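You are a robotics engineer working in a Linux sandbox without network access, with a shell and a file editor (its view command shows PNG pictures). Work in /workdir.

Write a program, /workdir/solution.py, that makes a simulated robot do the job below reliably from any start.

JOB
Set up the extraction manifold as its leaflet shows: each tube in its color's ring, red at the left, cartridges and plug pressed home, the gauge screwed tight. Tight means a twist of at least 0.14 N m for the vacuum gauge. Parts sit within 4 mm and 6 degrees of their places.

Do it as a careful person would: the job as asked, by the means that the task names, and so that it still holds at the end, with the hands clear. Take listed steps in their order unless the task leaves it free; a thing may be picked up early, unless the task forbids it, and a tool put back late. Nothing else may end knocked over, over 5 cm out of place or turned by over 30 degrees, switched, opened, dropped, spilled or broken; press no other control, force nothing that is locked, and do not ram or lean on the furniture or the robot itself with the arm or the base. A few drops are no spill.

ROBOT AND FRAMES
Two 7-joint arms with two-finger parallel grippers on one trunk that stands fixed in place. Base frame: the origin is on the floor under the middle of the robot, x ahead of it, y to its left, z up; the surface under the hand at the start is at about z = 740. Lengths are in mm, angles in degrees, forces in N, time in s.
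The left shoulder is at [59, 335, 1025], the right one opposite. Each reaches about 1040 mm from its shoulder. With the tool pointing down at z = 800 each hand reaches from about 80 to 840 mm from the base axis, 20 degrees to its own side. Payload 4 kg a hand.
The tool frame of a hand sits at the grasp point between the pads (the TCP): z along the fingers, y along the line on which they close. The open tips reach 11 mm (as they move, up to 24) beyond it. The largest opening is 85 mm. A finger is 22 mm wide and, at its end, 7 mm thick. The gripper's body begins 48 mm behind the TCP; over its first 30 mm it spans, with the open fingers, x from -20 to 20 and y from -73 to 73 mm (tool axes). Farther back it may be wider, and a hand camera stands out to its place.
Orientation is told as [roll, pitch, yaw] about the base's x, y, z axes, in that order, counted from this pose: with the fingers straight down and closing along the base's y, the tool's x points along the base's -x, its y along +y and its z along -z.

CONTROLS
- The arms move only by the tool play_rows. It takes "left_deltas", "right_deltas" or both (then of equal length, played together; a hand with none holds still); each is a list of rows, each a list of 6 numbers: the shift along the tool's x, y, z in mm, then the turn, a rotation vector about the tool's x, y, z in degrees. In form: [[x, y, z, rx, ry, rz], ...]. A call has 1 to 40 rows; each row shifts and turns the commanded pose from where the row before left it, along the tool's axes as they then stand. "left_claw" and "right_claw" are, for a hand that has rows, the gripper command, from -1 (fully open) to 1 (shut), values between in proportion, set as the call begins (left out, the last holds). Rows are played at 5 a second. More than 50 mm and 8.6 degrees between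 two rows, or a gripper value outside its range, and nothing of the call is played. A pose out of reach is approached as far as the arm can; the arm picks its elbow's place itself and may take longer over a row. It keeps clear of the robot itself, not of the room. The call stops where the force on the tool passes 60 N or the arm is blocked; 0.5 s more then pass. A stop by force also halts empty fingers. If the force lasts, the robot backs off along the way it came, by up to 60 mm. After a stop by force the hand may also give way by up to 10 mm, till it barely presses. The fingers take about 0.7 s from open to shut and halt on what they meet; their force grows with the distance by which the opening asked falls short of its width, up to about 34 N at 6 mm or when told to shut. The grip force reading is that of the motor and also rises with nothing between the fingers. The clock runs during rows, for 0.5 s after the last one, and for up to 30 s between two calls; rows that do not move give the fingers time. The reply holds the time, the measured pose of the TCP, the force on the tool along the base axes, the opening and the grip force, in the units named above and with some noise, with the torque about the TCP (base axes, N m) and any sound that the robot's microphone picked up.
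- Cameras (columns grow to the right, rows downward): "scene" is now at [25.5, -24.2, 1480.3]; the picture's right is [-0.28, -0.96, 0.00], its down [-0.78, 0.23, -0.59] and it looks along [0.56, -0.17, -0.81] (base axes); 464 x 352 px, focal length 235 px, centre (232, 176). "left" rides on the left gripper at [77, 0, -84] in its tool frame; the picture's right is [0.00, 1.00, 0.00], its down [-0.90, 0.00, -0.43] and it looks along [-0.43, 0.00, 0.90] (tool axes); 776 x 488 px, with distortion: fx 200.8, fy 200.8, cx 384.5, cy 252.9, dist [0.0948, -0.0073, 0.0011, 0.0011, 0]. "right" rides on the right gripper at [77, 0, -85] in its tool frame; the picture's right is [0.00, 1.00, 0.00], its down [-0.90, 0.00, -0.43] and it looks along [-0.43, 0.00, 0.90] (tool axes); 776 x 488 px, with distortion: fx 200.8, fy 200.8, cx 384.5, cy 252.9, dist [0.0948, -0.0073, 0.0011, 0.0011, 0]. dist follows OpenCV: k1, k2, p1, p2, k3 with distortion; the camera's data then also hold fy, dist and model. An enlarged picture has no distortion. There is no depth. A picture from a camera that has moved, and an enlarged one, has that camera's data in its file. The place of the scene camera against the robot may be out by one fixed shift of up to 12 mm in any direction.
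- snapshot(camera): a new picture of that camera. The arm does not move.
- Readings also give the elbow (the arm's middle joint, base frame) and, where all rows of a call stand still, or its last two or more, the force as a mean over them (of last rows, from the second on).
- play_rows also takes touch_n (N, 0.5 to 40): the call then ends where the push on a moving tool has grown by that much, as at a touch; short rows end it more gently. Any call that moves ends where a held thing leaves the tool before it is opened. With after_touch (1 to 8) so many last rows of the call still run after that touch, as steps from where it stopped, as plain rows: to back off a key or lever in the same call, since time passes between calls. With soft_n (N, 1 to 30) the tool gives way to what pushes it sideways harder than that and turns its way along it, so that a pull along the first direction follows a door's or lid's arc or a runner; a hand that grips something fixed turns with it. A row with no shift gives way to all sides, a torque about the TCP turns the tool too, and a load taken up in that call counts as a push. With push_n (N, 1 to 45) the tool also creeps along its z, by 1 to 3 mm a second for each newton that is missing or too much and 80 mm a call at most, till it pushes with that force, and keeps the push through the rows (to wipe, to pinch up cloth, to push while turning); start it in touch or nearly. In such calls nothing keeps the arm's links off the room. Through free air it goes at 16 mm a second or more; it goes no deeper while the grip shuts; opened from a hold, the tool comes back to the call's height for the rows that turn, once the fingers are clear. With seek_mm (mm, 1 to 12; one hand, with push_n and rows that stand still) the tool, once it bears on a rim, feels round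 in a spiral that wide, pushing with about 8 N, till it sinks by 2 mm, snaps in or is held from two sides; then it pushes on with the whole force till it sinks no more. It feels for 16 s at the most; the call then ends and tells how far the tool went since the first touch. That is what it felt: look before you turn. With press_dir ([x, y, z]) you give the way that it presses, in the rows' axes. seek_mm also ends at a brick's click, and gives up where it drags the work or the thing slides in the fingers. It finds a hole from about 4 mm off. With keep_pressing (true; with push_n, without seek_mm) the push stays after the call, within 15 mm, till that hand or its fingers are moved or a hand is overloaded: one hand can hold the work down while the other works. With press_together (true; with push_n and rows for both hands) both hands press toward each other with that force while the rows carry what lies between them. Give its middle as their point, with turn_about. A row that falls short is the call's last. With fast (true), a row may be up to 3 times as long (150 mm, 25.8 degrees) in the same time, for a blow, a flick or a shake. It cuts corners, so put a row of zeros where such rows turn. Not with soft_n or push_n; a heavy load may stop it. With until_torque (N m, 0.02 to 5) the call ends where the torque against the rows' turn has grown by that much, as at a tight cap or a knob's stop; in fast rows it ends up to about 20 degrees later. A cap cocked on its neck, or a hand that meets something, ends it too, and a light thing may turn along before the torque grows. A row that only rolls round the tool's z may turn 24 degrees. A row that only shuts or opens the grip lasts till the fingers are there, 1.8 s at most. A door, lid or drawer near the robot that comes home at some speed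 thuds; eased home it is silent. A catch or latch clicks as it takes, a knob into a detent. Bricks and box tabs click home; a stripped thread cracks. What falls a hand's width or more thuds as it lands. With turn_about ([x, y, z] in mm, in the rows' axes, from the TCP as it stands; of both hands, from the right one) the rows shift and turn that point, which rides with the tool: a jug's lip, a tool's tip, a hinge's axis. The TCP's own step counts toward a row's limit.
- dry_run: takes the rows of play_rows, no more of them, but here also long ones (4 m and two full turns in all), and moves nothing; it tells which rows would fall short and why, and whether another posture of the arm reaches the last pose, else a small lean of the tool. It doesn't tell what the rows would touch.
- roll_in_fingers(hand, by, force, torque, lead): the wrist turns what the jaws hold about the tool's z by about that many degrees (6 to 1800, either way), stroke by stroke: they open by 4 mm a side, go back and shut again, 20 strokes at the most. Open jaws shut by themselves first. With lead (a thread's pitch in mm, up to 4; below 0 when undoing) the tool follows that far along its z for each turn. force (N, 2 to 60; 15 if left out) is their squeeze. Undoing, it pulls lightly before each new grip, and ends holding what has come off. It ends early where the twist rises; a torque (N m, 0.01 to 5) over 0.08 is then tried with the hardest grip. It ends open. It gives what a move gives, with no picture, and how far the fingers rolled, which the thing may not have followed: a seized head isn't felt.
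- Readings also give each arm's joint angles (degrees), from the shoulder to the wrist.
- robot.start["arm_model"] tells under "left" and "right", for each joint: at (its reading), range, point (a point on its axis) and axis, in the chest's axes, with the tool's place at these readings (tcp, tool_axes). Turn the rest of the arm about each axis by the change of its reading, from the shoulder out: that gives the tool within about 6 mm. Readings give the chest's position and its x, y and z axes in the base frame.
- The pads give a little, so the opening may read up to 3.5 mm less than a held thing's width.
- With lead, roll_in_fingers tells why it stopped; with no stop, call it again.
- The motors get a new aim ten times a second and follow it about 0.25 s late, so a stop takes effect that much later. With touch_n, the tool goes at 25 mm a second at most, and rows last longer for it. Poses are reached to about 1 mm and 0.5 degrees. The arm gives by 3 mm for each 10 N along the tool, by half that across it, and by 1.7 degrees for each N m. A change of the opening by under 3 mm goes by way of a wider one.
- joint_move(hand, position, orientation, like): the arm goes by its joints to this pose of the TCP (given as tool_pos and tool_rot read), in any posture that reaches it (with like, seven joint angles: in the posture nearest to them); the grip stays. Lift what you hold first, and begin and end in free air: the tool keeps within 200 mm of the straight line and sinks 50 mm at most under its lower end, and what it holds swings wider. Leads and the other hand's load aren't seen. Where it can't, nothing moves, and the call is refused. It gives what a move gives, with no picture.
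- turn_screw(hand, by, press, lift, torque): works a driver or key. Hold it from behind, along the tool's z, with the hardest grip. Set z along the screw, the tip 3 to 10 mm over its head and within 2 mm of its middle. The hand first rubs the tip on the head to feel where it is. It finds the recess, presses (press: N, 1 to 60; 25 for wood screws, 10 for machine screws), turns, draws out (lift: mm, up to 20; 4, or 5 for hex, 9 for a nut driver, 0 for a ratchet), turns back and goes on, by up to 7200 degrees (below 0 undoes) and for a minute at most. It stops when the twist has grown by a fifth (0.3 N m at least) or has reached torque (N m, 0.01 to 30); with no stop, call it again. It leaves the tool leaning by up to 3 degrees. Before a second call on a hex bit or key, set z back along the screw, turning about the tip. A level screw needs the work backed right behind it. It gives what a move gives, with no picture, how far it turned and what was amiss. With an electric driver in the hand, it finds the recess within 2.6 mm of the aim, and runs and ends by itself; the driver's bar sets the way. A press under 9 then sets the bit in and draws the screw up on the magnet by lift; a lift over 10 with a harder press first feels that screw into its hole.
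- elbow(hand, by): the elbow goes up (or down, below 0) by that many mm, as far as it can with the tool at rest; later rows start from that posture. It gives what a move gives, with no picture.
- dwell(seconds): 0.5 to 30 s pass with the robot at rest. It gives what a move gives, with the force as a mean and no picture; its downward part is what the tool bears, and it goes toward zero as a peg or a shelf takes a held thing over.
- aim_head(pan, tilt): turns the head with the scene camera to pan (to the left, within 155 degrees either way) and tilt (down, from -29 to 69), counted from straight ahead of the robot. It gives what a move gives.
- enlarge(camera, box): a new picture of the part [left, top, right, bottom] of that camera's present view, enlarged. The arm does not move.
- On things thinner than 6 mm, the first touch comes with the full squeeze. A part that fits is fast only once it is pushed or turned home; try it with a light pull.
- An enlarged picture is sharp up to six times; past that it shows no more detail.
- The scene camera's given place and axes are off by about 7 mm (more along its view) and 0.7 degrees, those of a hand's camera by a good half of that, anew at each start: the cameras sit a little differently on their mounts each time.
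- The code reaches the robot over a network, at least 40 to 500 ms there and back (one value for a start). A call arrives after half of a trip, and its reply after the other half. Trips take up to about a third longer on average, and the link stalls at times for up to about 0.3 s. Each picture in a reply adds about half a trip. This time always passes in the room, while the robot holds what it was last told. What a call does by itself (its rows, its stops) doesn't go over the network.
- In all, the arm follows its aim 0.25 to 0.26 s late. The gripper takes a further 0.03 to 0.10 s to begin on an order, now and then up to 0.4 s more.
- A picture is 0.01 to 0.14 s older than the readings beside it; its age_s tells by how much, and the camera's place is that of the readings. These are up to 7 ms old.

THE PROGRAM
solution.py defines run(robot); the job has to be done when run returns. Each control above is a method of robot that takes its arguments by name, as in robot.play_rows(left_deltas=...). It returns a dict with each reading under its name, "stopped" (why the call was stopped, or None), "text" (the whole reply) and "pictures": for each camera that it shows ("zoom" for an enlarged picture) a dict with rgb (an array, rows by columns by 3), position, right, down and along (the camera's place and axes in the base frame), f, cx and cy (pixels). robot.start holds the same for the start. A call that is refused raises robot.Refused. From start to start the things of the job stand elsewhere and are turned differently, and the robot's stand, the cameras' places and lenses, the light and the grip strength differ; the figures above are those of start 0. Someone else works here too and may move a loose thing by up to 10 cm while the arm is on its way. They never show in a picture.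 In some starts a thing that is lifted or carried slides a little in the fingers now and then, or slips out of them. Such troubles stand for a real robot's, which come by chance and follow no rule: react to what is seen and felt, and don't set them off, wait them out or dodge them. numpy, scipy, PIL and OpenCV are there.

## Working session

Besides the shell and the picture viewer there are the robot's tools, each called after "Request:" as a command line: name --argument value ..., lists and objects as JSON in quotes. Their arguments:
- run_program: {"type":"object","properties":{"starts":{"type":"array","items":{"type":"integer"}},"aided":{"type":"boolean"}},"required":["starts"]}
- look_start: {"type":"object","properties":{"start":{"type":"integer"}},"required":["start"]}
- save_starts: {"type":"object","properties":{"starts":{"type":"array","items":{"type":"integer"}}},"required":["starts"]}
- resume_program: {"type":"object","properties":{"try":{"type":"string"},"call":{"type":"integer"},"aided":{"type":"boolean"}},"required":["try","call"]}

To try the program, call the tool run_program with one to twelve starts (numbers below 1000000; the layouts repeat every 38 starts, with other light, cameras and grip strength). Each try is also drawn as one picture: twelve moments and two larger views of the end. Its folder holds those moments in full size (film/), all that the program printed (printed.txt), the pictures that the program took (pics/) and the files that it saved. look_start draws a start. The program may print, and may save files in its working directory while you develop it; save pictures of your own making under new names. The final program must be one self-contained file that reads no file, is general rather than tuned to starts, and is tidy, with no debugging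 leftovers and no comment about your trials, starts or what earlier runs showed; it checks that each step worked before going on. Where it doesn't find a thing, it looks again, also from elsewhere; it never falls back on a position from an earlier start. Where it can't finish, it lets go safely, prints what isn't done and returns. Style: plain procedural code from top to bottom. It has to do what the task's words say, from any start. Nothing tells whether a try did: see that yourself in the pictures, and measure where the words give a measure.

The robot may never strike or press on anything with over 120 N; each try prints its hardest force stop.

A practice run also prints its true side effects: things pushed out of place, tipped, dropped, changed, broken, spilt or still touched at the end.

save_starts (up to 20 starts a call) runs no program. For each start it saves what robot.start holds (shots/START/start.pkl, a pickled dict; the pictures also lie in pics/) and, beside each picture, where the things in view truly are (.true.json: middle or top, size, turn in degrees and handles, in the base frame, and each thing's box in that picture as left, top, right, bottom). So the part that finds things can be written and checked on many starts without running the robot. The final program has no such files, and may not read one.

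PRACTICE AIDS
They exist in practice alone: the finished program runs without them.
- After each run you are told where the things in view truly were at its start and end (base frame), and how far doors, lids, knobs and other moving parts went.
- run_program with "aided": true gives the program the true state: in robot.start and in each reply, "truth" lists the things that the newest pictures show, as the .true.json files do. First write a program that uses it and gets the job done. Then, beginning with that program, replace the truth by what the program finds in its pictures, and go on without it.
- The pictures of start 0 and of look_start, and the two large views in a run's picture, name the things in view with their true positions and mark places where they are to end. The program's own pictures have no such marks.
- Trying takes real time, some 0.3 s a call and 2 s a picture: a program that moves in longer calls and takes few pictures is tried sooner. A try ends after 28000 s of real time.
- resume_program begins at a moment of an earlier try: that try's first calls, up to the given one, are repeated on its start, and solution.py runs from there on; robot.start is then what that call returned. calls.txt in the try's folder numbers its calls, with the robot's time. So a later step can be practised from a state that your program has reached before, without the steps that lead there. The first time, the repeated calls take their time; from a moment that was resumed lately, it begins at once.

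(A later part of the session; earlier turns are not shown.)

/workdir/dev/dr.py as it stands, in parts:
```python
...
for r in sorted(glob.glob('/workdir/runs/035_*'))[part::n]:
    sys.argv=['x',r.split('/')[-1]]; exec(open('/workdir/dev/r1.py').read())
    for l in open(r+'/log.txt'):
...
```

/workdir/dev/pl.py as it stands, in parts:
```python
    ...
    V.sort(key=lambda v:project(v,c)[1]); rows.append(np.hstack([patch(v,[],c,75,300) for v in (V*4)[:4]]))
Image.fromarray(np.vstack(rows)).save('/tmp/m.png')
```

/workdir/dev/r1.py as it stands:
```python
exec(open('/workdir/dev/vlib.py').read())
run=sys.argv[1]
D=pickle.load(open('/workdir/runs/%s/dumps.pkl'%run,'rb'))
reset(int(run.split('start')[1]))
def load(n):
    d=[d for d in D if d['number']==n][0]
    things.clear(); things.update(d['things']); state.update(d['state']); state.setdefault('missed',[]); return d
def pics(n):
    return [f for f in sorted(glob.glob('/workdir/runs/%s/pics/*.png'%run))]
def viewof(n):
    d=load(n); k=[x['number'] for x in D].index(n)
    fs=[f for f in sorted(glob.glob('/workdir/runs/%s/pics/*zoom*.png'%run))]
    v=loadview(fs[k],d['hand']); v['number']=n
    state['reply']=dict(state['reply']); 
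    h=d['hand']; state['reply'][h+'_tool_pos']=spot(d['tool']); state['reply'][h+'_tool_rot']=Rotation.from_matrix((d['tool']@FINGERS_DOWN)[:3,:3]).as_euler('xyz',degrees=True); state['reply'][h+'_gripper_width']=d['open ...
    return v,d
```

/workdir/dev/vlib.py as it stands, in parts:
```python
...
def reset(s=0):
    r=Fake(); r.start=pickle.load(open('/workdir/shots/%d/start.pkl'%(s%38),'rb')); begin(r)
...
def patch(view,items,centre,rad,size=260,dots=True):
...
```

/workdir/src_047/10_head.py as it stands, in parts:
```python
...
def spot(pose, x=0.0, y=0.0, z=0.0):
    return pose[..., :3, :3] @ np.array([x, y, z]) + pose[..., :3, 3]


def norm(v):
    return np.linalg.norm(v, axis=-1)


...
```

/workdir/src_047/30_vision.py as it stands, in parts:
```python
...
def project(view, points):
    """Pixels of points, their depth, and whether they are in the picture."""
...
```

Request:
run_program --starts '[228,230,238,240,263,264,265,266,267,268,269,270]' --aided true

```text
start 228: the program ran to its end; ended at 1251 s after 518 calls; force stops 0; side effects: none; picture: runs/048_start228/film.png
truly, at the start (base frame, mm): glass manifold tank middle [553.0, -139.0, 788.0], turned -84.0 degrees; tube rack middle [501.0, -419.0, 780.0], turned -116.0 degrees; manifold lid middle [685.0, -145.0, 767.0], turned -85.0 degrees; red collection tube middle [613.0, 111.0, 782.0], turned -95.0 degrees; yellow collection tube middle [525.0, 119.0, 782.0], turned -95.0 degrees; green collection tube middle [656.0, 107.0, 782.0], turned -95.0 degrees; blue collection tube middle [569.0, 115.0, 782.0], turned -95.0 degrees; extraction cartridge middle [379.0, -71.0, 749.0], turned -80.0 degrees; extraction cartridge middle [567.0, 68.0, 782.0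], turned -95.0 degrees; extraction cartridge middle [611.0, 65.0, 782.0], turned -95.0 degrees; extraction cartridge middle [701.0, -8.0, 749.0], turned 111.0 degrees; vacuum gauge middle [706.0, 103.0, 770.0], turned -95.0 degrees; vent plug middle [726.0, -30.0, 748.0], turned -168.0 degrees; parts holder middle [614.0, 87.0, 756.0], turned -95.0 degrees
truly, at the end (base frame, mm): glass manifold tank middle [553.0, -139.0, 788.0], turned -84.0 degrees; tube rack middle [550.0, -111.0, 794.0], turned -83.0 degrees; manifold lid middle [549.0, -112.0, 844.0], turned 96.0 degrees; red collection tube middle [543.0, -54.0, 795.0], turned -113.0 degrees; yellow collection tube middle [548.0, -93.0, 795.0], turned -153.0 degrees; green collection tube middle [552.0, -129.0, 795.0], turned -140.0 degrees; blue collection tube middle [556.0, -168.0, 795.0], turned -88.0 degrees; extraction cartridge middle [543.0, -55.0, 899.0], turned -7.0 degrees; extraction cartridge middle [556.0, -169.0, 899.0], turned -129.0 degrees; extraction cartridge middle [547.0, -93.0, 899.0], turned -127.0 degrees; extraction cartridge middle [599.0, -59.0, 749.0], turned 8.0 degrees; vacuum gauge middle [706.0, 103.0, 770.0], turned -95.0 degrees; vent plug middle [710.0, -134.0, 748.0], turned 144.0 degrees; cover nut middle [575.0, -672.0, 847.0], turned -90.0 degrees; pump head cover middle [575.0, -730.0, 838.0], turned -90.0 degrees; blue t-shirt middle [468.0, 608.0, 784.0], its own corners (two of the hem, then the upper outer ends) [[562.0, 616.0, 744.0], [457.0, 588.0, 742.0], [548.0, 736.0, 752.0], [537.0, 548.0, 741.0]], the middle of its top edge [357.0, 640.0, 744.0], 12% lying open
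Trying again: the green tube has slipped out of the fingers.
Trying again: the lid has slipped out of the fingers.
Trying again: the cartridge 2 has slipped out of the fingers.
Trying again: no grip reaches the cartridge.
Trying again: no grip reaches the cartridge.
Trying again: no grip reaches the cartridge.
Trying again: no grip reaches the cartridge.
Trying again: no grip reaches the cartridge.
Trying again: no grip reaches the cartridge.
Trying again: no grip reaches the cartridge.
Trying again: no grip reaches the cartridge.
Trying again: no grip reaches the cartridge.
Trying again: no grip reaches the cartridge.
Not done: the cartridge 2 in its place, the plug in its place, the gauge in its place, the gauge screwed tight.

start 230: the program ran to its end; ended at 1234 s after 559 calls; force stops 0; side effects: none; picture: runs/048_start230/film.png
truly, at the start (base frame, mm): glass manifold tank middle [385.0, -120.0, 788.0], turned 41.0 degrees; tube rack middle [625.0, -387.0, 780.0], turned -52.0 degrees; manifold lid middle [638.0, -195.0, 767.0], turned -163.0 degrees; red collection tube middle [605.0, 98.0, 782.0], turned -90.0 degrees; yellow collection tube middle [517.0, 98.0, 782.0], turned -90.0 degrees; green collection tube middle [649.0, 98.0, 782.0], turned -90.0 degrees; blue collection tube middle [561.0, 98.0, 782.0], turned -90.0 degrees; extraction cartridge middle [438.0, 85.0, 749.0], turned -3.0 degrees; extraction cartridge middle [563.0, 52.0, 782.0], turned -90.0 degrees; extraction cartridge middle [607.0, 52.0, 782.0], turned -90.0 degrees; extraction cartridge middle [651.0, 52.0, 782.0], turned -90.0 degrees; vacuum gauge middle [742.0, 188.0, 758.0], turned -137.0 degrees; vent plug middle [743.0, 39.0, 754.0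], turned 78.0 degrees; parts holder middle [609.0, 74.0, 756.0], turned -90.0 degrees
truly, at the end (base frame, mm): glass manifold tank middle [386.0, -120.0, 788.0], turned 41.0 degrees; tube rack middle [365.0, -141.0, 794.0], turned 41.0 degrees; manifold lid middle [367.0, -138.0, 844.0], turned -139.0 degrees; red collection tube middle [322.0, -178.0, 795.0], turned 175.0 degrees; yellow collection tube middle [350.0, -153.0, 795.0], turned 93.0 degrees; green collection tube middle [378.0, -128.0, 795.0], turned -109.0 degrees; blue collection tube middle [407.0, -103.0, 795.0], turned -138.0 degrees; extraction cartridge middle [324.0, -175.0, 899.0], turned 40.0 degrees; extraction cartridge middle [381.0, -125.0, 899.0], turned -13.0 degrees; extraction cartridge middle [352.0, -150.0, 899.0], turned -49.0 degrees; extraction cartridge middle [410.0, -100.0, 899.0], turned -56.0 degrees; vacuum gauge middle [483.0, -69.0, 800.0], turned 47.0 degrees; vent plug middle [449.0, -30.0, 796.0], turned 15.0 degrees; cover nut middle [575.0, -672.0, 847.0], turned -90.0 degrees; pump head cover middle [575.0, -730.0, 838.0], turned -90.0 degrees; blue t-shirt middle [468.0, 608.0, 784.0], its own corners (two of the hem, then the upper outer ends) [[562.0, 616.0, 744.0], [457.0, 588.0, 742.0], [548.0, 736.0, 752.0], [537.0, 548.0, 741.0]], the middle of its top edge [357.0, 640.0, 744.0], 12% lying open
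Trying again: the yellow tube has slipped out of the fingers.
Trying again: the lid has slipped out of the fingers.
Trying again: the cartridge 4 has slipped out of the fingers.
Trying again: the gauge has slipped out of the fingers.
The manifold is set up; the gauge is tight at 0.20 N m.

start 238: the program ran to its end; ended at 1643 s after 667 calls; force stops 0; side effects: none; picture: runs/048_start238/film.png
truly, at the start (base frame, mm): glass manifold tank middle [478.0, -106.0, 788.0], turned 161.0 degrees; tube rack middle [725.0, -388.0, 780.0], turned -123.0 degrees; manifold lid middle [711.0, -120.0, 767.0], turned 95.0 degrees; red collection tube middle [657.0, 178.0, 782.0], turned -81.0 degrees; yellow collection tube middle [570.0, 165.0, 782.0], turned -81.0 degrees; green collection tube middle [701.0, 185.0, 782.0], turned -81.0 degrees; blue collection tube middle [614.0, 171.0, 782.0], turned -81.0 degrees; extraction cartridge middle [468.0, 101.0, 749.0], turned -134.0 degrees; extraction cartridge middle [623.0, 126.0, 782.0], turned -81.0 degrees; extraction cartridge middle [667.0, 133.0, 782.0], turned -81.0 degrees; extraction cartridge middle [687.0, 45.0, 749.0], turned -66.0 degrees; vacuum gauge middle [763.0, 171.0, 763.0], turned -70.0 degrees; vent plug middle [787.0, -12.0, 754.0], turned -112.0 degrees; parts holder middle [665.0, 155.0, 756.0], turned -81.0 degrees
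truly, at the end (base frame, mm): glass manifold tank middle [478.0, -106.0, 788.0], turned 161.0 degrees; tube rack middle [502.0, -113.0, 794.0], turned 161.0 degrees; manifold lid middle [585.0, -213.0, 817.0], turned 126.0 degrees; red collection tube middle [556.0, -132.0, 795.0], turned -116.0 degrees; yellow collection tube middle [521.0, -119.0, 795.0], turned -40.0 degrees; green collection tube middle [485.0, -106.0, 795.0], turned -85.0 degrees; blue collection tube middle [448.0, -94.0, 795.0], turned -41.0 degrees; extraction cartridge middle [468.0, 101.0, 749.0], turned -134.0 degrees; extraction cartridge middle [623.0, 127.0, 782.0], turned -82.0 degrees; extraction cartridge middle [666.0, 133.0, 782.0], turned -81.0 degrees; extraction cartridge middle [687.0, 45.0, 749.0], turned -66.0 degrees; vacuum gauge middle [763.0, 171.0, 763.0], turned -70.0 degrees; vent plug middle [787.0, -12.0, 754.0], turned -112.0 degrees; cover nut middle [625.0, -622.0, 847.0], turned -90.0 degrees; pump head cover middle [625.0, -680.0, 838.0], turned -90.0 degrees; rotor spider middle [619.0, -680.0, 833.0], turned -90.0 degrees
Trying again: the yellow tube has slipped out of the fingers.
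Trying again: the lid has slipped out of the fingers.
Trying again: the fingers did not get hold of the lid.
Trying again: the fingers did not get hold of the lid.
Trying again: the fingers did not get hold of the lid.
Trying again: the lid is not in sight.
Trying again: the fingers did not get hold of the lid.
Trying again: the lid is not in sight.
Trying again: the lid is not in sight.
Trying again: the lid is not in sight.
Trying again: the lid is not in sight.
Trying again: the fingers did not get hold of the lid.
Not done: the lid in its place, the cartridge 1 in its place, the cartridge 2 in its place, the cartridge 3 in its place, the cartridge 4 in its place, the plug in its place, the gauge in its place, the gauge screwed tight.

start 240: the program ran to its end; ended at 865 s after 337 calls; force stops 0; side effects: none; picture: runs/048_start240/film.png
truly, at the start (base frame, mm): glass manifold tank middle [502.0, -195.0, 788.0], turned 133.0 degrees; tube rack middle [716.0, -192.0, 780.0], turned -70.0 degrees; manifold lid middle [674.0, 274.0, 767.0], turned 5.0 degrees; red collection tube middle [655.0, 148.0, 782.0], turned -90.0 degrees; yellow collection tube middle [567.0, 148.0, 782.0], turned -90.0 degrees; green collection tube middle [699.0, 148.0, 782.0], turned -90.0 degrees; blue collection tube middle [611.0, 148.0, 782.0], turned -90.0 degrees; extraction cartridge middle [548.0, 62.0, 749.0], turned 100.0 degrees; extraction cartridge middle [613.0, 102.0, 782.0], turned -90.0 degrees; extraction cartridge middle [610.0, -36.0, 749.0], turned 96.0 degrees; extraction cartridge middle [701.0, 102.0, 782.0], turned -90.0 degrees; vacuum gauge middle [823.0, 189.0, 758.0], turned 166.0 degrees; vent plug middle [786.0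, 113.0, 754.0], turned 176.0 degrees; parts holder middle [659.0, 124.0, 756.0], turned -90.0 degrees
truly, at the end (base frame, mm): glass manifold tank middle [502.0, -195.0, 788.0], turned 133.0 degrees; tube rack middle [521.0, -215.0, 794.0], turned 133.0 degrees; manifold lid middle [674.0, 276.0, 767.0], turned 4.0 degrees; red collection tube middle [560.0, -257.0, 795.0], turned -137.0 degrees; yellow collection tube middle [607.0, 222.0, 748.0], turned 69.0 degrees; green collection tube middle [699.0, 148.0, 782.0], turned -90.0 degrees; blue collection tube middle [611.0, 148.0, 782.0], turned -90.0 degrees; extraction cartridge middle [548.0, 62.0, 749.0], turned 100.0 degrees; extraction cartridge middle [613.0, 102.0, 782.0], turned -90.0 degrees; extraction cartridge middle [610.0, -36.0, 749.0], turned 96.0 degrees; extraction cartridge middle [701.0, 102.0, 782.0], turned -90.0 degrees; vacuum gauge middle [823.0, 189.0, 758.0], turned 166.0 degrees; vent plug middle [786.0, 113.0, 754.0], turned 176.0 degrees; cover nut middle [625.0, -622.0, 847.0], turned -90.0 degrees; pump head cover middle [625.0, -680.0, 838.0], turned -90.0 degrees; rotor spider middle [619.0, -680.0, 833.0], turned -90.0 degrees
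Trying again: the yellow tube has slipped out of the fingers.
Trying again: the way to the yellow tube is blocked.
Trying again: the yellow tube is not where it was.
Trying again: the way to the yellow tube is blocked.
Trying again: the way to the yellow tube is blocked.
Trying again: the way to the yellow tube is blocked.
Trying again: the way to the yellow tube is blocked.
Trying again: the way to the yellow tube is blocked.
Trying again: the yellow tube is not where it was.
Trying again: the yellow tube is not where it was.
Trying again: the yellow tube is not where it was.
Not done: the yellow tube in its place, the green tube in its place, the blue tube in its place, the lid in its place, the cartridge 1 in its place, the cartridge 2 in its place, the cartridge 3 in its place, the cartridge 4 in its place, the plug in its place, the gauge in its place, the gauge screwed tight.

start 263: the program ran to its end; ended at 1472 s after 669 calls; force stops 0; side effects: none; picture: runs/048_start263/film.png
truly, at the start (base frame, mm): glass manifold tank middle [517.0, -299.0, 788.0], turned -87.0 degrees; tube rack middle [679.0, -510.0, 780.0], turned 62.0 degrees; manifold lid middle [677.0, -281.0, 767.0], turned -81.0 degrees; red collection tube middle [655.0, -2.0, 782.0], turned -90.0 degrees; yellow collection tube middle [567.0, -2.0, 782.0], turned -90.0 degrees; green collection tube middle [699.0, -2.0, 782.0], turned -90.0 degrees; blue collection tube middle [611.0, -2.0, 782.0], turned -90.0 degrees; extraction cartridge middle [492.0, -89.0, 749.0], turned -125.0 degrees; extraction cartridge middle [613.0, -48.0, 782.0], turned -90.0 degrees; extraction cartridge middle [657.0, -48.0, 782.0], turned -90.0 degrees; extraction cartridge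 middle [727.0, -121.0, 749.0], turned -100.0 degrees; vacuum gauge middle [739.0, 47.0, 758.0], turned 22.0 degrees; vent plug middle [776.0, -81.0, 754.0], turned -1.0 degrees; parts holder middle [659.0, -26.0, 756.0], turned -90.0 degrees
truly, at the end (base frame, mm): glass manifold tank middle [517.0, -299.0, 788.0], turned -87.0 degrees; tube rack middle [514.0, -271.0, 794.0], turned -87.0 degrees; manifold lid middle [515.0, -273.0, 844.0], turned -87.0 degrees; red collection tube middle [512.0, -214.0, 795.0], turned -156.0 degrees; yellow collection tube middle [514.0, -252.0, 795.0], turned -132.0 degrees; green collection tube middle [515.0, -290.0, 795.0], turned -156.0 degrees; blue collection tube middle [518.0, -329.0, 795.0], turned -125.0 degrees; extraction cartridge middle [512.0, -216.0, 899.0], turned 39.0 degrees; extraction cartridge middle [514.0, -254.0, 899.0], turned -72.0 degrees; extraction cartridge middle [518.0, -330.0, 899.0], turned -101.0 degrees; extraction cartridge middle [516.0, -292.0, 899.0], turned 32.0 degrees; vacuum gauge middle [497.0, -408.0, 800.0], turned 34.0 degrees; vent plug middle [549.0, -405.0, 796.0], turned -39.0 degrees; blue t-shirt middle [518.0, 508.0, 784.0], its own corners (two of the hem, then the upper outer ends) [[612.0, 516.0, 744.0], [507.0, 488.0, 742.0], [598.0, 636.0, 752.0], [587.0, 448.0, 741.0]], the middle of its top edge [407.0, 540.0, 744.0], 12% lying open; cover nut middle [625.0, -772.0, 847.0], turned -90.0 degrees; pump head cover middle [625.0, -830.0, 838.0], turned -90.0 degrees
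Trying again: the blue tube has slipped out of the fingers.
Trying again: the lid has slipped out of the fingers.
Trying again: the lid does not go in.
Trying again: the lid does not go in.
Trying again: the cartridge 2 has slipped out of the fingers.
Trying again: the plug has slipped out of the fingers.
The manifold is set up; the gauge is tight at 0.20 N m.

start 264: the program ran to its end; ended at 1338 s after 600 calls; force stops 0; side effects: none; picture: runs/048_start264/film.png
truly, at the start (base frame, mm): glass manifold tank middle [501.0, -231.0, 788.0], turned 135.0 degrees; tube rack middle [674.0, -474.0, 780.0], turned 79.0 degrees; manifold lid middle [733.0, -246.0, 767.0], turned -101.0 degrees; red collection tube middle [648.0, 82.0, 782.0], turned -91.0 degrees; yellow collection tube middle [560.0, 82.0, 782.0], turned -91.0 degrees; green collection tube middle [692.0, 81.0, 782.0], turned -91.0 degrees; blue collection tube middle [604.0, 82.0, 782.0], turned -91.0 degrees; extraction cartridge middle [514.0, 13.0, 749.0], turned 46.0 degrees; extraction cartridge middle [578.0, -61.0, 749.0], turned -70.0 degrees; extraction cartridge middle [650.0, 36.0, 782.0], turned -91.0 degrees; extraction cartridge middle [702.0, -92.0, 749.0], turned -106.0 degrees; vacuum gauge middle [789.0, 100.0, 758.0], turned 44.0 degrees; parts holder middle [652.0, 58.0, 756.0], turned -91.0 degrees
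truly, at the end (base frame, mm): glass manifold tank middle [500.0, -231.0, 788.0], turned 135.0 degrees; tube rack middle [521.0, -250.0, 794.0], turned 136.0 degrees; manifold lid middle [519.0, -250.0, 844.0], turned -45.0 degrees; red collection tube middle [561.0, -291.0, 795.0], turned -23.0 degrees; yellow collection tube middle [535.0, -264.0, 795.0], turned -90.0 degrees; green collection tube middle [507.0, -236.0, 795.0], turned -74.0 degrees; blue collection tube middle [480.0, -210.0, 795.0], turned -61.0 degrees; extraction cartridge middle [479.0, -210.0, 899.0], turned 14.0 degrees; extraction cartridge middle [560.0, -290.0, 899.0], turned 166.0 degrees; extraction cartridge middle [533.0, -263.0, 899.0], turned -154.0 degrees; extraction cartridge middle [506.0, -237.0, 899.0], turned -163.0 degrees; vacuum gauge middle [442.0, -137.0, 800.0], turned -40.0 degrees; blue t-shirt middle [518.0, 558.0, 784.0], its own corners (two of the hem, then the upper outer ends) [[612.0, 566.0, 744.0], [507.0, 538.0, 742.0], [598.0, 686.0, 752.0], [587.0, 498.0, 741.0]], the middle of its top edge [407.0, 590.0, 744.0], 12% lying open; cover nut middle [625.0, -722.0, 847.0], turned -90.0 degrees; pump head cover middle [625.0, -780.0, 838.0], turned -90.0 degrees; rotor spider middle [619.0, -780.0, 833.0], turned -90.0 degrees
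Trying again: the fingers did not get hold of the rack.
Trying again: no grip reaches the rack.
Trying again: the red tube has slipped out of the fingers.
Trying again: the lid has slipped out of the fingers.
Trying again: the cartridge 1 has slipped out of the fingers.
Trying again: the plug has slipped out of the fingers.
The manifold is set up; the gauge is tight at 0.19 N m.

start 265: the program ran to its end; ended at 1323 s after 614 calls; force stops 0; side effects: none; picture: runs/048_start265/film.png
truly, at the start (base frame, mm): glass manifold tank middle [497.0, -196.0, 788.0], turned -155.0 degrees; tube rack middle [557.0, -387.0, 780.0], turned 174.0 degrees; manifold lid middle [717.0, -152.0, 767.0], turned -85.0 degrees; red collection tube middle [619.0, 168.0, 782.0], turned -96.0 degrees; yellow collection tube middle [532.0, 177.0, 782.0], turned -96.0 degrees; green collection tube middle [663.0, 163.0, 782.0], turned -96.0 degrees; blue collection tube middle [576.0, 173.0, 782.0], turned -96.0 degrees; extraction cartridge middle [436.0, -11.0, 749.0], turned -168.0 degrees; extraction cartridge middle [573.0, 126.0, 782.0], turned -96.0 degrees; extraction cartridge middle [700.0, 3.0, 749.0], turned 87.0 degrees; extraction cartridge middle [660.0, 117.0, 782.0], turned -96.0 degrees; vacuum gauge middle [809.0, 149.0, 758.0], turned 76.0 degrees; vent plug middle [748.0, 59.0, 754.0], turned -31.0 degrees; parts holder middle [621.0, 143.0, 756.0], turned -96.0 degrees
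truly, at the end (base frame, mm): glass manifold tank middle [497.0, -197.0, 788.0], turned -155.0 degrees; tube rack middle [520.0, -187.0, 794.0], turned -155.0 degrees; manifold lid middle [521.0, -185.0, 844.0], turned -155.0 degrees; red collection tube middle [571.0, -162.0, 795.0], turned 46.0 degrees; yellow collection tube middle [537.0, -178.0, 795.0], turned -131.0 degrees; green collection tube middle [503.0, -195.0, 795.0], turned -86.0 degrees; blue collection tube middle [468.0, -212.0, 795.0], turned 18.0 degrees; extraction cartridge middle [469.0, -210.0, 899.0], turned -179.0 degrees; extraction cartridge middle [504.0, -194.0, 899.0], turned -86.0 degrees; extraction cartridge middle [538.0, -177.0, 899.0], turned 17.0 degrees; extraction cartridge middle [573.0, -161.0, 899.0], turned -84.0 degrees; vacuum gauge middle [389.0, -219.0, 800.0], turned 113.0 degrees; vent plug middle [411.0, -266.0, 796.0], turned 92.0 degrees; cover nut middle [625.0, -622.0, 847.0], turned -90.0 degrees; pump head cover middle [625.0, -680.0, 838.0], turned -90.0 degrees; rotor spider middle [619.0, -680.0, 833.0], turned -90.0 degrees
Trying again: the rack has slipped out of the fingers.
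Trying again: the red tube has slipped out of the fingers.
Trying again: the cartridge 4 has slipped out of the fingers.
Trying again: the plug has slipped out of the fingers.
The manifold is set up; the gauge is tight at 0.31 N m.

start 266: the program ran to its end; ended at 1417 s after 567 calls; force stops 0; side effects: none; picture: runs/048_start266/film.png
truly, at the start (base frame, mm): glass manifold tank middle [553.0, -139.0, 788.0], turned -84.0 degrees; tube rack middle [501.0, -419.0, 780.0], turned -116.0 degrees; manifold lid middle [685.0, -145.0, 767.0], turned -85.0 degrees; red collection tube middle [613.0, 111.0, 782.0], turned -95.0 degrees; yellow collection tube middle [525.0, 119.0, 782.0], turned -95.0 degrees; green collection tube middle [656.0, 107.0, 782.0], turned -95.0 degrees; blue collection tube middle [569.0, 115.0, 782.0], turned -95.0 degrees; extraction cartridge middle [379.0, -71.0, 749.0], turned -80.0 degrees; extraction cartridge middle [567.0, 68.0, 782.0], turned -95.0 degrees; extraction cartridge middle [611.0, 65.0, 782.0], turned -95.0 degrees; extraction cartridge middle [701.0, -8.0, 749.0], turned 111.0 degrees; vacuum gauge middle [706.0, 103.0, 770.0], turned -95.0 degrees; vent plug middle [726.0, -30.0, 748.0], turned -168.0 degrees; parts holder middle [614.0, 87.0, 756.0], turned -95.0 degrees; blue t-shirt middle [468.0, 608.0, 784.0], its own corners (two of the hem, then the upper outer ends) [[562.0, 616.0, 744.0], [457.0, 588.0, 742.0], [548.0, 736.0, 752.0], [537.0, 548.0, 741.0]], the middle of its top edge [357.0, 640.0, 744.0], 12% lying open
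truly, at the end (base frame, mm): glass manifold tank middle [553.0, -139.0, 788.0], turned -84.0 degrees; tube rack middle [550.0, -111.0, 794.0], turned -84.0 degrees; manifold lid middle [551.0, -111.0, 844.0], turned -84.0 degrees; red collection tube middle [544.0, -55.0, 795.0], turned -89.0 degrees; yellow collection tube middle [548.0, -92.0, 795.0], turned -85.0 degrees; green collection tube middle [553.0, -129.0, 795.0], turned -134.0 degrees; blue collection tube middle [557.0, -168.0, 795.0], turned -88.0 degrees; extraction cartridge middle [545.0, -54.0, 899.0], turned -141.0 degrees; extraction cartridge middle [557.0, -168.0, 900.0], turned -140.0 degrees; extraction cartridge middle [549.0, -92.0, 899.0], turned -131.0 degrees; extraction cartridge middle [553.0, -130.0, 899.0], turned 48.0 degrees; vacuum gauge middle [539.0, -248.0, 800.0], turned -20.0 degrees; vent plug middle [591.0, -242.0, 796.0], turned -156.0 degrees; cover nut middle [575.0, -672.0, 847.0], turned -90.0 degrees; pump head cover middle [575.0, -730.0, 838.0], turned -90.0 degrees; blue t-shirt middle [468.0, 608.0, 784.0], its own corners (two of the hem, then the upper outer ends) [[562.0, 616.0, 744.0], [457.0, 588.0, 742.0], [548.0, 736.0, 752.0], [537.0, 548.0, 741.0]], the middle of its top edge [357.0, 640.0, 744.0], 12% lying open
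Trying again: the yellow tube has slipped out of the fingers.
Trying again: the lid has slipped out of the fingers.
Trying again: the cartridge 4 has slipped out of the fingers.
Trying again: the plug has slipped out of the fingers.
The manifold is set up; the gauge is tight at 0.19 N m.

start 267: the program ran to its end; ended at 1038 s after 340 calls; force stops 0; side effects: none; picture: runs/048_start267/film.png
truly, at the start (base frame, mm): glass manifold tank middle [574.0, -142.0, 788.0], turned -58.0 degrees; tube rack middle [560.0, -423.0, 780.0], turned -34.0 degrees; manifold lid middle [736.0, -61.0, 767.0], turned 91.0 degrees; red collection tube middle [648.0, 155.0, 782.0], turned -90.0 degrees; yellow collection tube middle [560.0, 154.0, 782.0], turned -90.0 degrees; green collection tube middle [692.0, 155.0, 782.0], turned -90.0 degrees; blue collection tube middle [604.0, 154.0, 782.0], turned -90.0 degrees; extraction cartridge middle [375.0, 27.0, 749.0], turned -117.0 degrees; extraction cartridge middle [594.0, 27.0, 749.0], turned 89.0 degrees; extraction cartridge middle [650.0, 109.0, 782.0], turned -90.0 degrees; extraction cartridge middle [694.0, 109.0, 782.0], turned -90.0 degrees; vacuum gauge middle [730.0, 232.0, 758.0], turned -122.0 degrees; vent plug middle [742.0, 106.0, 765.0], turned -90.0 degrees; parts holder middle [652.0, 131.0, 756.0], turned -90.0 degrees
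truly, at the end (base frame, mm): glass manifold tank middle [574.0, -142.0, 788.0], turned -58.0 degrees; tube rack middle [558.0, -119.0, 794.0], turned -58.0 degrees; manifold lid middle [736.0, -61.0, 767.0], turned 91.0 degrees; red collection tube middle [528.0, -71.0, 795.0], turned -42.0 degrees; yellow collection tube middle [549.0, -103.0, 795.0], turned -73.0 degrees; green collection tube middle [660.0, 135.0, 769.0], turned -75.0 degrees; blue collection tube middle [604.0, 155.0, 782.0], turned -90.0 degrees; extraction cartridge middle [375.0, 27.0, 749.0], turned -117.0 degrees; extraction cartridge middle [594.0, 27.0, 749.0], turned 89.0 degrees; extraction cartridge middle [650.0, 109.0, 782.0], turned -90.0 degrees; extraction cartridge middle [694.0, 109.0, 782.0], turned -90.0 degrees; vacuum gauge middle [730.0, 232.0, 758.0], turned -122.0 degrees; vent plug middle [742.0, 107.0, 765.0], turned -90.0 degrees; cover nut middle [625.0, -622.0, 847.0], turned -90.0 degrees; pump head cover middle [625.0, -680.0, 838.0], turned -90.0 degrees; rotor spider middle [619.0, -680.0, 833.0], turned -90.0 degrees
Trying again: the rack has slipped out of the fingers.
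Trying again: the green tube has slipped out of the fingers.
Trying again: no grip reaches the green tube.
Trying again: no grip reaches the green tube.
Trying again: no grip reaches the green tube.
Trying again: no grip reaches the green tube.
Trying again: no grip reaches the green tube.
Trying again: no grip reaches the green tube.
Trying again: no grip reaches the green tube.
Trying again: no grip reaches the green tube.
Trying again: no grip reaches the green tube.
Trying again: no grip reaches the green tube.
Not done: the green tube in its place, the blue tube in its place, the lid in its place, the cartridge 1 in its place, the cartridge 2 in its place, the cartridge 3 in its place, the cartridge 4 in its place, the plug in its place, the gauge in its place, the gauge screwed tight.

start 268: the program ran to its end; ended at 1270 s after 599 calls; force stops 0; side effects: none; picture: runs/048_start268/film.png
truly, at the start (base frame, mm): glass manifold tank middle [385.0, -120.0, 788.0], turned 41.0 degrees; tube rack middle [625.0, -387.0, 780.0], turned -52.0 degrees; manifold lid middle [638.0, -195.0, 767.0], turned -163.0 degrees; red collection tube middle [605.0, 98.0, 782.0], turned -90.0 degrees; yellow collection tube middle [517.0, 98.0, 782.0], turned -90.0 degrees; green collection tube middle [649.0, 98.0, 782.0], turned -90.0 degrees; blue collection tube middle [561.0, 98.0, 782.0], turned -90.0 degrees; extraction cartridge middle [438.0, 85.0, 749.0], turned -3.0 degrees; extraction cartridge middle [563.0, 51.0, 782.0], turned -90.0 degrees; extraction cartridge middle [607.0, 52.0, 782.0], turned -90.0 degrees; extraction cartridge middle [651.0, 52.0, 782.0], turned -90.0 degrees; vacuum gauge middle [742.0, 188.0, 758.0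], turned -137.0 degrees; vent plug middle [743.0, 39.0, 754.0], turned 78.0 degrees; parts holder middle [609.0, 74.0, 756.0], turned -90.0 degrees
truly, at the end (base frame, mm): glass manifold tank middle [385.0, -120.0, 788.0], turned 41.0 degrees; tube rack middle [366.0, -138.0, 794.0], turned 41.0 degrees; manifold lid middle [365.0, -138.0, 844.0], turned -139.0 degrees; red collection tube middle [324.0, -176.0, 795.0], turned 170.0 degrees; yellow collection tube middle [351.0, -150.0, 795.0], turned -93.0 degrees; green collection tube middle [379.0, -126.0, 795.0], turned 49.0 degrees; blue collection tube middle [408.0, -101.0, 795.0], turned 26.0 degrees; extraction cartridge middle [322.0, -176.0, 899.0], turned 176.0 degrees; extraction cartridge middle [379.0, -126.0, 899.0], turned -87.0 degrees; extraction cartridge middle [351.0, -151.0, 899.0], turned -58.0 degrees; extraction cartridge middle [408.0, -101.0, 899.0], turned -47.0 degrees; vacuum gauge middle [483.0, -70.0, 800.0], turned 159.0 degrees; vent plug middle [449.0, -30.0, 796.0], turned 168.0 degrees; cover nut middle [575.0, -672.0, 847.0], turned -90.0 degrees; pump head cover middle [575.0, -730.0, 838.0], turned -90.0 degrees; blue t-shirt middle [468.0, 607.0, 784.0], its own corners (two of the hem, then the upper outer ends) [[562.0, 616.0, 744.0], [458.0, 588.0, 742.0], [549.0, 736.0, 752.0], [537.0, 547.0, 741.0]], the middle of its top edge [357.0, 640.0, 744.0], 12% lying open
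Trying again: the green tube has slipped out of the fingers.
Trying again: the lid has slipped out of the fingers.
Trying again: the cartridge 3 has slipped out of the fingers.
Trying again: the lid is not where it was.
Trying again: the gauge has slipped out of the fingers.
The manifold is set up; the gauge is tight at 0.21 N m.

start 269: the program ran to its end; ended at 1604 s after 635 calls; force stops 0; side effects: none; picture: runs/048_start269/film.png
truly, at the start (base frame, mm): glass manifold tank middle [558.0, -125.0, 788.0], turned 78.0 degrees; tube rack middle [623.0, -392.0, 780.0], turned -168.0 degrees; manifold lid middle [694.0, -159.0, 767.0], turned 87.0 degrees; red collection tube middle [655.0, 148.0, 782.0], turned -90.0 degrees; yellow collection tube middle [567.0, 148.0, 782.0], turned -90.0 degrees; green collection tube middle [699.0, 148.0, 782.0], turned -90.0 degrees; blue collection tube middle [611.0, 148.0, 782.0], turned -90.0 degrees; extraction cartridge middle [424.0, 30.0, 749.0], turned -134.0 degrees; extraction cartridge middle [613.0, 101.0, 782.0], turned -90.0 degrees; extraction cartridge middle [679.0, 45.0, 751.0], turned -171.0 degrees; extraction cartridge middle [701.0, 102.0, 782.0], turned -90.0 degrees; vacuum gauge middle [817.0, 163.0, 758.0], turned -164.0 degrees; vent plug middle [720.0, 65.0, 754.0], turned 38.0 degrees; parts holder middle [659.0, 124.0, 756.0], turned -90.0 degrees
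truly, at the end (base frame, mm): glass manifold tank middle [558.0, -125.0, 788.0], turned 78.0 degrees; tube rack middle [553.0, -153.0, 794.0], turned 78.0 degrees; manifold lid middle [554.0, -151.0, 844.0], turned 79.0 degrees; red collection tube middle [541.0, -209.0, 795.0], turned -172.0 degrees; yellow collection tube middle [548.0, -171.0, 795.0], turned -146.0 degrees; green collection tube middle [557.0, -134.0, 795.0], turned -86.0 degrees; blue collection tube middle [565.0, -96.0, 795.0], turned -102.0 degrees; extraction cartridge middle [542.0, -206.0, 899.0], turned -178.0 degrees; extraction cartridge middle [550.0, -169.0, 899.0], turned -90.0 degrees; extraction cartridge middle [557.0, -132.0, 899.0], turned -112.0 degrees; extraction cartridge middle [565.0, -95.0, 899.0], turned -73.0 degrees; vacuum gauge middle [605.0, -25.0, 800.0], turned 134.0 degrees; vent plug middle [554.0, -15.0, 796.0], turned -35.0 degrees; cover nut middle [625.0, -622.0, 847.0], turned -90.0 degrees; pump head cover middle [625.0, -680.0, 838.0], turned -90.0 degrees; rotor spider middle [619.0, -680.0, 833.0], turned -90.0 degrees
Trying again: the red tube has slipped out of the fingers.
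Trying again: the lid has slipped out of the fingers.
Trying again: the cartridge 1 has slipped out of the fingers.
Trying again: the plug has slipped out of the fingers.
The manifold is set up; the gauge is tight at 0.20 N m.

start 270: the program ran to its end; ended at 1244 s after 548 calls; force stops 0; side effects: none; picture: runs/048_start270/film.png
truly, at the start (base frame, mm): glass manifold tank middle [539.0, -93.0, 788.0], turned -86.0 degrees; tube rack middle [405.0, -329.0, 780.0], turned -86.0 degrees; manifold lid middle [658.0, -72.0, 767.0], turned -85.0 degrees; red collection tube middle [622.0, 165.0, 782.0], turned -75.0 degrees; yellow collection tube middle [537.0, 142.0, 782.0], turned -75.0 degrees; green collection tube middle [665.0, 177.0, 782.0], turned -75.0 degrees; blue collection tube middle [580.0, 153.0, 782.0], turned -75.0 degrees; extraction cartridge middle [403.0, -6.0, 749.0], turned -138.0 degrees; extraction cartridge middle [594.0, 109.0, 782.0], turned -75.0 degrees; extraction cartridge middle [636.0, 121.0, 782.0], turned -75.0 degrees; extraction cartridge middle [679.0, 133.0, 782.0], turned -75.0 degrees; vacuum gauge middle [713.0, 190.0, 770.0], turned -75.0 degrees; vent plug middle [737.0, 118.0, 755.0], turned -174.0 degrees; parts holder middle [632.0, 143.0, 756.0], turned -75.0 degrees
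truly, at the end (base frame, mm): glass manifold tank middle [539.0, -93.0, 788.0], turned -86.0 degrees; tube rack middle [537.0, -67.0, 794.0], turned -85.0 degrees; manifold lid middle [538.0, -66.0, 844.0], turned -86.0 degrees; red collection tube middle [533.0, -10.0, 795.0], turned -56.0 degrees; yellow collection tube middle [536.0, -48.0, 795.0], turned -56.0 degrees; green collection tube middle [540.0, -86.0, 795.0], turned 68.0 degrees; blue collection tube middle [542.0, -124.0, 795.0], turned -70.0 degrees; extraction cartridge middle [537.0, -47.0, 899.0], turned 154.0 degrees; extraction cartridge middle [540.0, -85.0, 899.0], turned -99.0 degrees; extraction cartridge middle [542.0, -123.0, 899.0], turned -100.0 degrees; extraction cartridge middle [534.0, -9.0, 899.0], turned -42.0 degrees; vacuum gauge middle [521.0, -202.0, 800.0], turned -13.0 degrees; vent plug middle [573.0, -198.0, 796.0], turned -140.0 degrees; cover nut middle [575.0, -622.0, 847.0], turned -90.0 degrees; pump head cover middle [575.0, -680.0, 838.0], turned -90.0 degrees; rotor spider middle [569.0, -680.0, 833.0], turned -90.0 degrees
Trying again: the green tube has slipped out of the fingers.
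Trying again: the lid has slipped out of the fingers.
Trying again: the cartridge 1 has slipped out of the fingers.
Trying again: the gauge has slipped out of the fingers.
The manifold is set up; the gauge is tight at 0.19 N m.
```

```bash
cd /workdir && cp final_047.py solution.py; for s in 228 238 240 267; do cp -r runs/048_start$s data/keep/; done; grep -c "survey 1" runs/048_start*/log.txt | tr '\n' ' '; grep -h -E "HELD UP|REFUSED" runs/048_start*/log.txt | cut -c1-150 | head; echo; grep -n -E "SETBACK|DROP|PICK|refresh lid|search fallen|^  lid|grip |at lid|track lid" runs/048_start238/log.txt | cut -c1-200 | tail -42 | head -30; echo; grep -n -E "SETBACK|DROP|PICK|^  yellow|at yellow|track yellow|^  lid|^  holder" runs/048_start240/log.txt | cut -c1-200 | sed -n 4,40p
```

```text
runs/048_start228/log.txt:1 runs/048_start230/log.txt:0 runs/048_start238/log.txt:10 runs/048_start240/log.txt:0 runs/048_start263/log.txt:0 runs/048_start264/log.txt:0 runs/048_start265/log.txt:0 runs/048_start266/log.txt:0 runs/048_start267/log.txt:1 runs/048_start268/log.txt:0 runs/048_start269/log.txt:0 runs/048_start270/log.txt:0 [105 249] REFUSED left [  3.9  20.1   1.  123.8 -65.4  38.8 -59.3] [-28.8  31.2 -28.2 107.4 -43.9  57.3 122.4] [471.9 163.6 968.5]
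[495 1117] REFUSED left [ 21.5  36.8 -30.1  68.   50.1  85.2  -5.5] [ 65.7  64.2 -66.9  46.2 102.7  92.2  36.2] [ 338.4 -375.1 1010.4]
[496 1119] REFUSED left [ 43.3  51.1 -48.8  57.5  77.1  88.1  14.6] [ 65.7  64.2 -66.9  46.2 102.7  92.2  36.2] [ 338.4 -375.1 1010.4]
[497 1121] REFUSED left [ 55.4  57.3 -54.1  52.2  87.4  88.   24.6] [ 65.7  64.2 -66.9  46.2 102.7  92.2  36.2] [ 338.4 -375.1 1010.4]
[498 1126] HELD UP [ 25.3  -1.3 -11.9   1.3   1.3   3.4] [ 338.4 -375.1 1010.4] [ 55.4  57.3 -54.1  52.2  87.4  88.   24.6] [ 65.7  64.2 -66.9  46.2 1
[341 781] REFUSED left [ 11.5  48.9 -22.1  84.4 -54.   77.5  73.5] [   3.7   45.9  -21.1  122.9 -132.4   80.1    0.7] [ 532.1  -58.3 1075.1]
[450 1040] REFUSED left [   9.    45.6    1.5   45.   -13.    73.  -143.2] [ 58.8  50.8 -35.8  39.9  46.4  89.6 104.8] [ 381.7 -263.  1025. ]
[450 1040] REFUSED left [   9.    45.6    1.5   45.   -13.    73.  -143.2] [ 33.9  48.2 -17.2  42.5  16.7  81.3 -19.2] [ 589.3  -84.6 1003.7]
[452 1048] REFUSED left [ 33.2  47.7 -17.7  44.   16.8  80.3 -19.2] [ 58.8  50.8 -35.8  39.9  46.4  89.6 104.8] [ 381.7 -263.  1025. ]
[438 1130] REFUSED right [ 30.2  46.7 -19.2  45.1  23.8  72.2 149.9] [ -3.2  29.1  -0.   75.1 -20.8  74.9 -89.9] [ 583.8 -258.3 1024.8]

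640:[406 956] search fallen lid [(0.51, [271.0, 406.0, 778.0], 91), (0.49, [270.0, 387.0, 778.0], 91), (0.49, [243.0, 234.0, 780.0], 123), (0.49, [269.0, 358.0, 776.0], 90)]
676:[406 956] SETBACK the lid is not in sight
693:[425 1016] refresh lid [[0.1, 5.82], [0.12, 5.66], [0.12, 5.8], [0.13, 5.74], [0.14, 5.72]]
694:[425 1016] search fallen lid [(0.53, [783.0, -202.0, 768.0], 61), (0.53, [783.0, -216.0, 768.0], 60), (0.51, [782.0, -181.0, 769.0], 61), (0.31, [507.0, -68.0, 778.0], 94)]
746:[445 1060] refresh lid [[0.09, 9.62], [0.12, 9.67], [0.13, 9.6], [0.08, 9.33], [0.08, 9.11]]
747:[445 1060] search fallen lid [(0.62, [283.0, 486.0, 761.0], 63), (0.55, [224.0, 363.0, 777.0], 93)]
784:  lid [283.3 485.5 761.4] 63 -90
785:[445 1060] PICK lid right cost 4.9 w 6.3 tilt 51 part [283.3 485.5 761.4] pitch 41
788:[451 1081] track lid [[0.77, 1.0]] [ 1.4  1.  -0. ] 451
789:[453 1086] at lid [-0.2 -0.   0.4 -0.4  0.  -0.1] [ 0.5  0.2 -0.1] opening 18.3
790:[454 1087] grip 0.0 26.7 [-0.6  0.   0. ]
791:[457 1092] SETBACK the fingers did not get hold of the lid
807:[477 1139] refresh lid [[0.11, 5.41], [0.13, 5.15], [0.13, 5.32], [0.14, 5.43], [0.13, 5.47]]
808:[477 1139] search fallen lid [(0.56, [784.0, -202.0, 766.0], 60), (0.54, [783.0, -188.0, 767.0], 60), (0.47, [829.0, -237.0, 794.0], 141), (0.46, [828.0, -256.0, 796.0], 141)]
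860:[497 1185] refresh lid [[0.08, 9.61], [0.08, 9.15], [0.09, 9.44], [0.16, 9.55], [0.13, 9.6]]
861:[497 1185] search fallen lid [(0.58, [783.0, -188.0, 767.0], 60), (0.58, [784.0, -205.0, 767.0], 60), (0.56, [268.0, 406.0, 774.0], 91), (0.54, [268.0, 435.0, 774.0], 91)]
897:[497 1185] SETBACK the lid is not in sight
914:[516 1245] refresh lid [[0.11, 5.48], [0.13, 5.4], [0.14, 5.49], [0.12, 5.35], [0.14, 5.33]]
915:[516 1245] search fallen lid [(0.42, [510.0, -132.0, 766.0], 47), (0.38, [453.0, -111.0, 765.0], 47), (0.31, [507.0, -69.0, 774.0], 92)]
967:[536 1288] refresh lid [[0.09, 9.54], [0.14, 9.59], [0.13, 9.54], [0.09, 9.38], [0.07, 8.95]]
968:[536 1288] search fallen lid [(0.54, [269.0, 367.0, 776.0], 90), (0.52, [269.0, 394.0, 775.0], 90), (0.52, [269.0, 350.0, 775.0], 90), (0.52, [269.0, 325.0, 775.0], 90)]
1004:[536 1288] SETBACK the lid is not in sight
1021:[555 1349] refresh lid [[0.1, 5.72], [0.14, 5.59], [0.12, 5.61], [0.13, 5.72], [0.13, 5.52]]
1022:[555 1349] search fallen lid [(0.58, [783.0, -203.0, 768.0], 61), (0.57, [783.0, -214.0, 768.0], 61), (0.55, [782.0, -182.0, 769.0], 61), (0.48, [828.0, -252.0, 796.0], 140)]
1074:[574 1394] refresh lid [[0.08, 9.71], [0.11, 9.52], [0.11, 9.6], [0.11, 9.71], [0.1, 9.53]]
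1075:[574 1394] search fallen lid [(0.58, [782.0, -203.0, 769.0], 61), (0.58, [783.0, -218.0, 768.0], 61), (0.57, [245.0, 475.0, 782.0], 123), (0.56, [245.0, 493.0, 783.0], 123)]
1111:[574 1394] SETBACK the lid is not in sight
1128:[593 1454] refresh lid [[0.1, 5.69], [0.14, 5.56], [0.12, 5.57], [0.13, 5.71], [0.13, 5.54]]
1129:[593 1454] search fallen lid [(0.51, [829.0, -235.0, 795.0], 140), (0.48, [828.0, -253.0, 796.0], 140), (0.41, [510.0, -132.0, 766.0], 47), (0.37, [454.0, -112.0, 766.0], 47)]
1181:[613 1498] refresh lid [[0.08, 9.64], [0.09, 9.73], [0.13, 9.63], [0.08, 9.44], [0.08, 9.28]]

52:[18 42] PICK rack right cost 3.1 w 24.0 tilt 0 part [ 716.  -191.9  740. ] pitch -0
67:[40 109] PICK red tube right cost 2.3 w 16.0 tilt 20 part [655.5 148.3 745.5] pitch -20
82:[63 152] PICK yellow tube right cost 2.1 w 16.0 tilt 10 part [567.3 148.3 745.2] pitch -10
85:[69 162] track yellow tube [[1.39, 1.0]] [-1.3  0.2  0. ] 69
86:[71 168] at yellow tube [-0.4 -0.1 -0.9  0.   0.1  0.1] [0.1 0.4 0. ] opening 28.0
90:[74 172] DROP yellow tube [569.4 147.4 830.9] [-3.4  0.6  0. ]
91:[77 175] SETBACK the yellow tube has slipped out of the fingers
132:  holder [659.9 124.  740.1] 0 -90 
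134:  lid [674.  273.4 740.1] 0 5 
144:  yellow tube [525.1 246.6 748.8] 90 163
145:[94 216] PICK yellow tube right cost 18.9 w 75.0 tilt 15 part [525.1 246.6 748.8] pitch 24
148:[100 235] track yellow tube [[0.66, 1.0]] [-0.1  1.8  0. ] 100
150:[102 240] at yellow tube [ 0.8 -0.1 -6.7 -0.4  0.  -0.2] [0.  0.5 0.5] opening 87.0
151:[104 243] SETBACK the way to the yellow tube is blocked
192:  holder [659.8 123.9 740.1] 0 -90 
194:  lid [674.3 274.2 740.1] 0 4 
204:  yellow tube [527.6 253.1 751.9] 93 158
205:[122 290] PICK yellow tube left cost 15.1 w 75.0 tilt 15 part [527.6 253.1 751.9] pitch 12
207:[126 301] track yellow tube [[0.58, 1.0]] [-0.3  0.5  0. ] 126
208:[126 301] SETBACK the yellow tube is not where it was
249:  holder [660.1 124.1 740.2] 0 -90 
251:  lid [674.4 274.4 740.6] 0 5 
261:  yellow tube [527.  251.3 752. ] 93 159
262:[145 354] PICK yellow tube left cost 16.8 w 75.0 tilt 15 part [527.  251.3 752. ] pitch 49
265:[150 367] track yellow tube [[0.59, 1.0]] [-0.5  0.4  0. ] 150
267:[152 372] at yellow tube [ 0.3  0.9 -8.3 -0.2  0.  -0.1] [ 0.  -0.7  1.2] opening 87.0
268:[154 375] SETBACK the way to the yellow tube is blocked
309:  holder [659.9 123.9 740.2] 0 -90 
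311:  lid [674.3 274.3 740.6] 0 4 
321:  yellow tube [527.6 251.7 748.5] 90 159
322:[173 427] PICK yellow tube left cost 14.2 w 75.0 tilt 15 part [527.6 251.7 748.5] pitch 58
325:[178 441] track yellow tube [[0.62, 1.0]] [-1.2  0.8  0. ] 178
327:[180 446] at yellow tube [ 0.1  0.2 -7.  -0.1 -0.1  0.1] [ 0.5 -0.8  1.4] opening 87.0
328:[182 449] SETBACK the way to the yellow tube is blocked
369:  holder [660.  123.9 740.2] 0 -90 
371:  lid [674.5 274.5 740.7] 0 4 
381:  yellow tube [527.7 251.7 750.6] 92 159
```

```bash
cd /workdir && export OMP_NUM_THREADS=1 OPENBLAS_NUM_THREADS=1; cat > /tmp/t1.py <<'E'
import sys; sys.argv=['x','048_start228']
exec(open('/workdir/dev/r1.py').read())
rows=[]
for run,c,rad in (('048_start228',(599,-59,749),80),('048_start238',(585,-213,817),150),('048_start240',(607,222,748),80),('048_start267',(660,135,769),80)):
    D=pickle.load(open('/workdir/runs/%s/dumps.pkl'%run,'rb')); reset(int(run.split('start')[1]))
    V=[viewof(d['number'])[0] for d in D[-10:]]; V=[v for v in V if project(v,np.array(c,float))[2]]
    V.sort(key=lambda v:norm(spot(v['camera'])-c)); rows.append(np.hstack([patch(v,[],c,rad,280,False) for v in (V*4)[:4]]))
Image.fromarray(np.vstack(rows)).save('/tmp/m.png')
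E
python /tmp/t1.py
```

```text
(no output)
```

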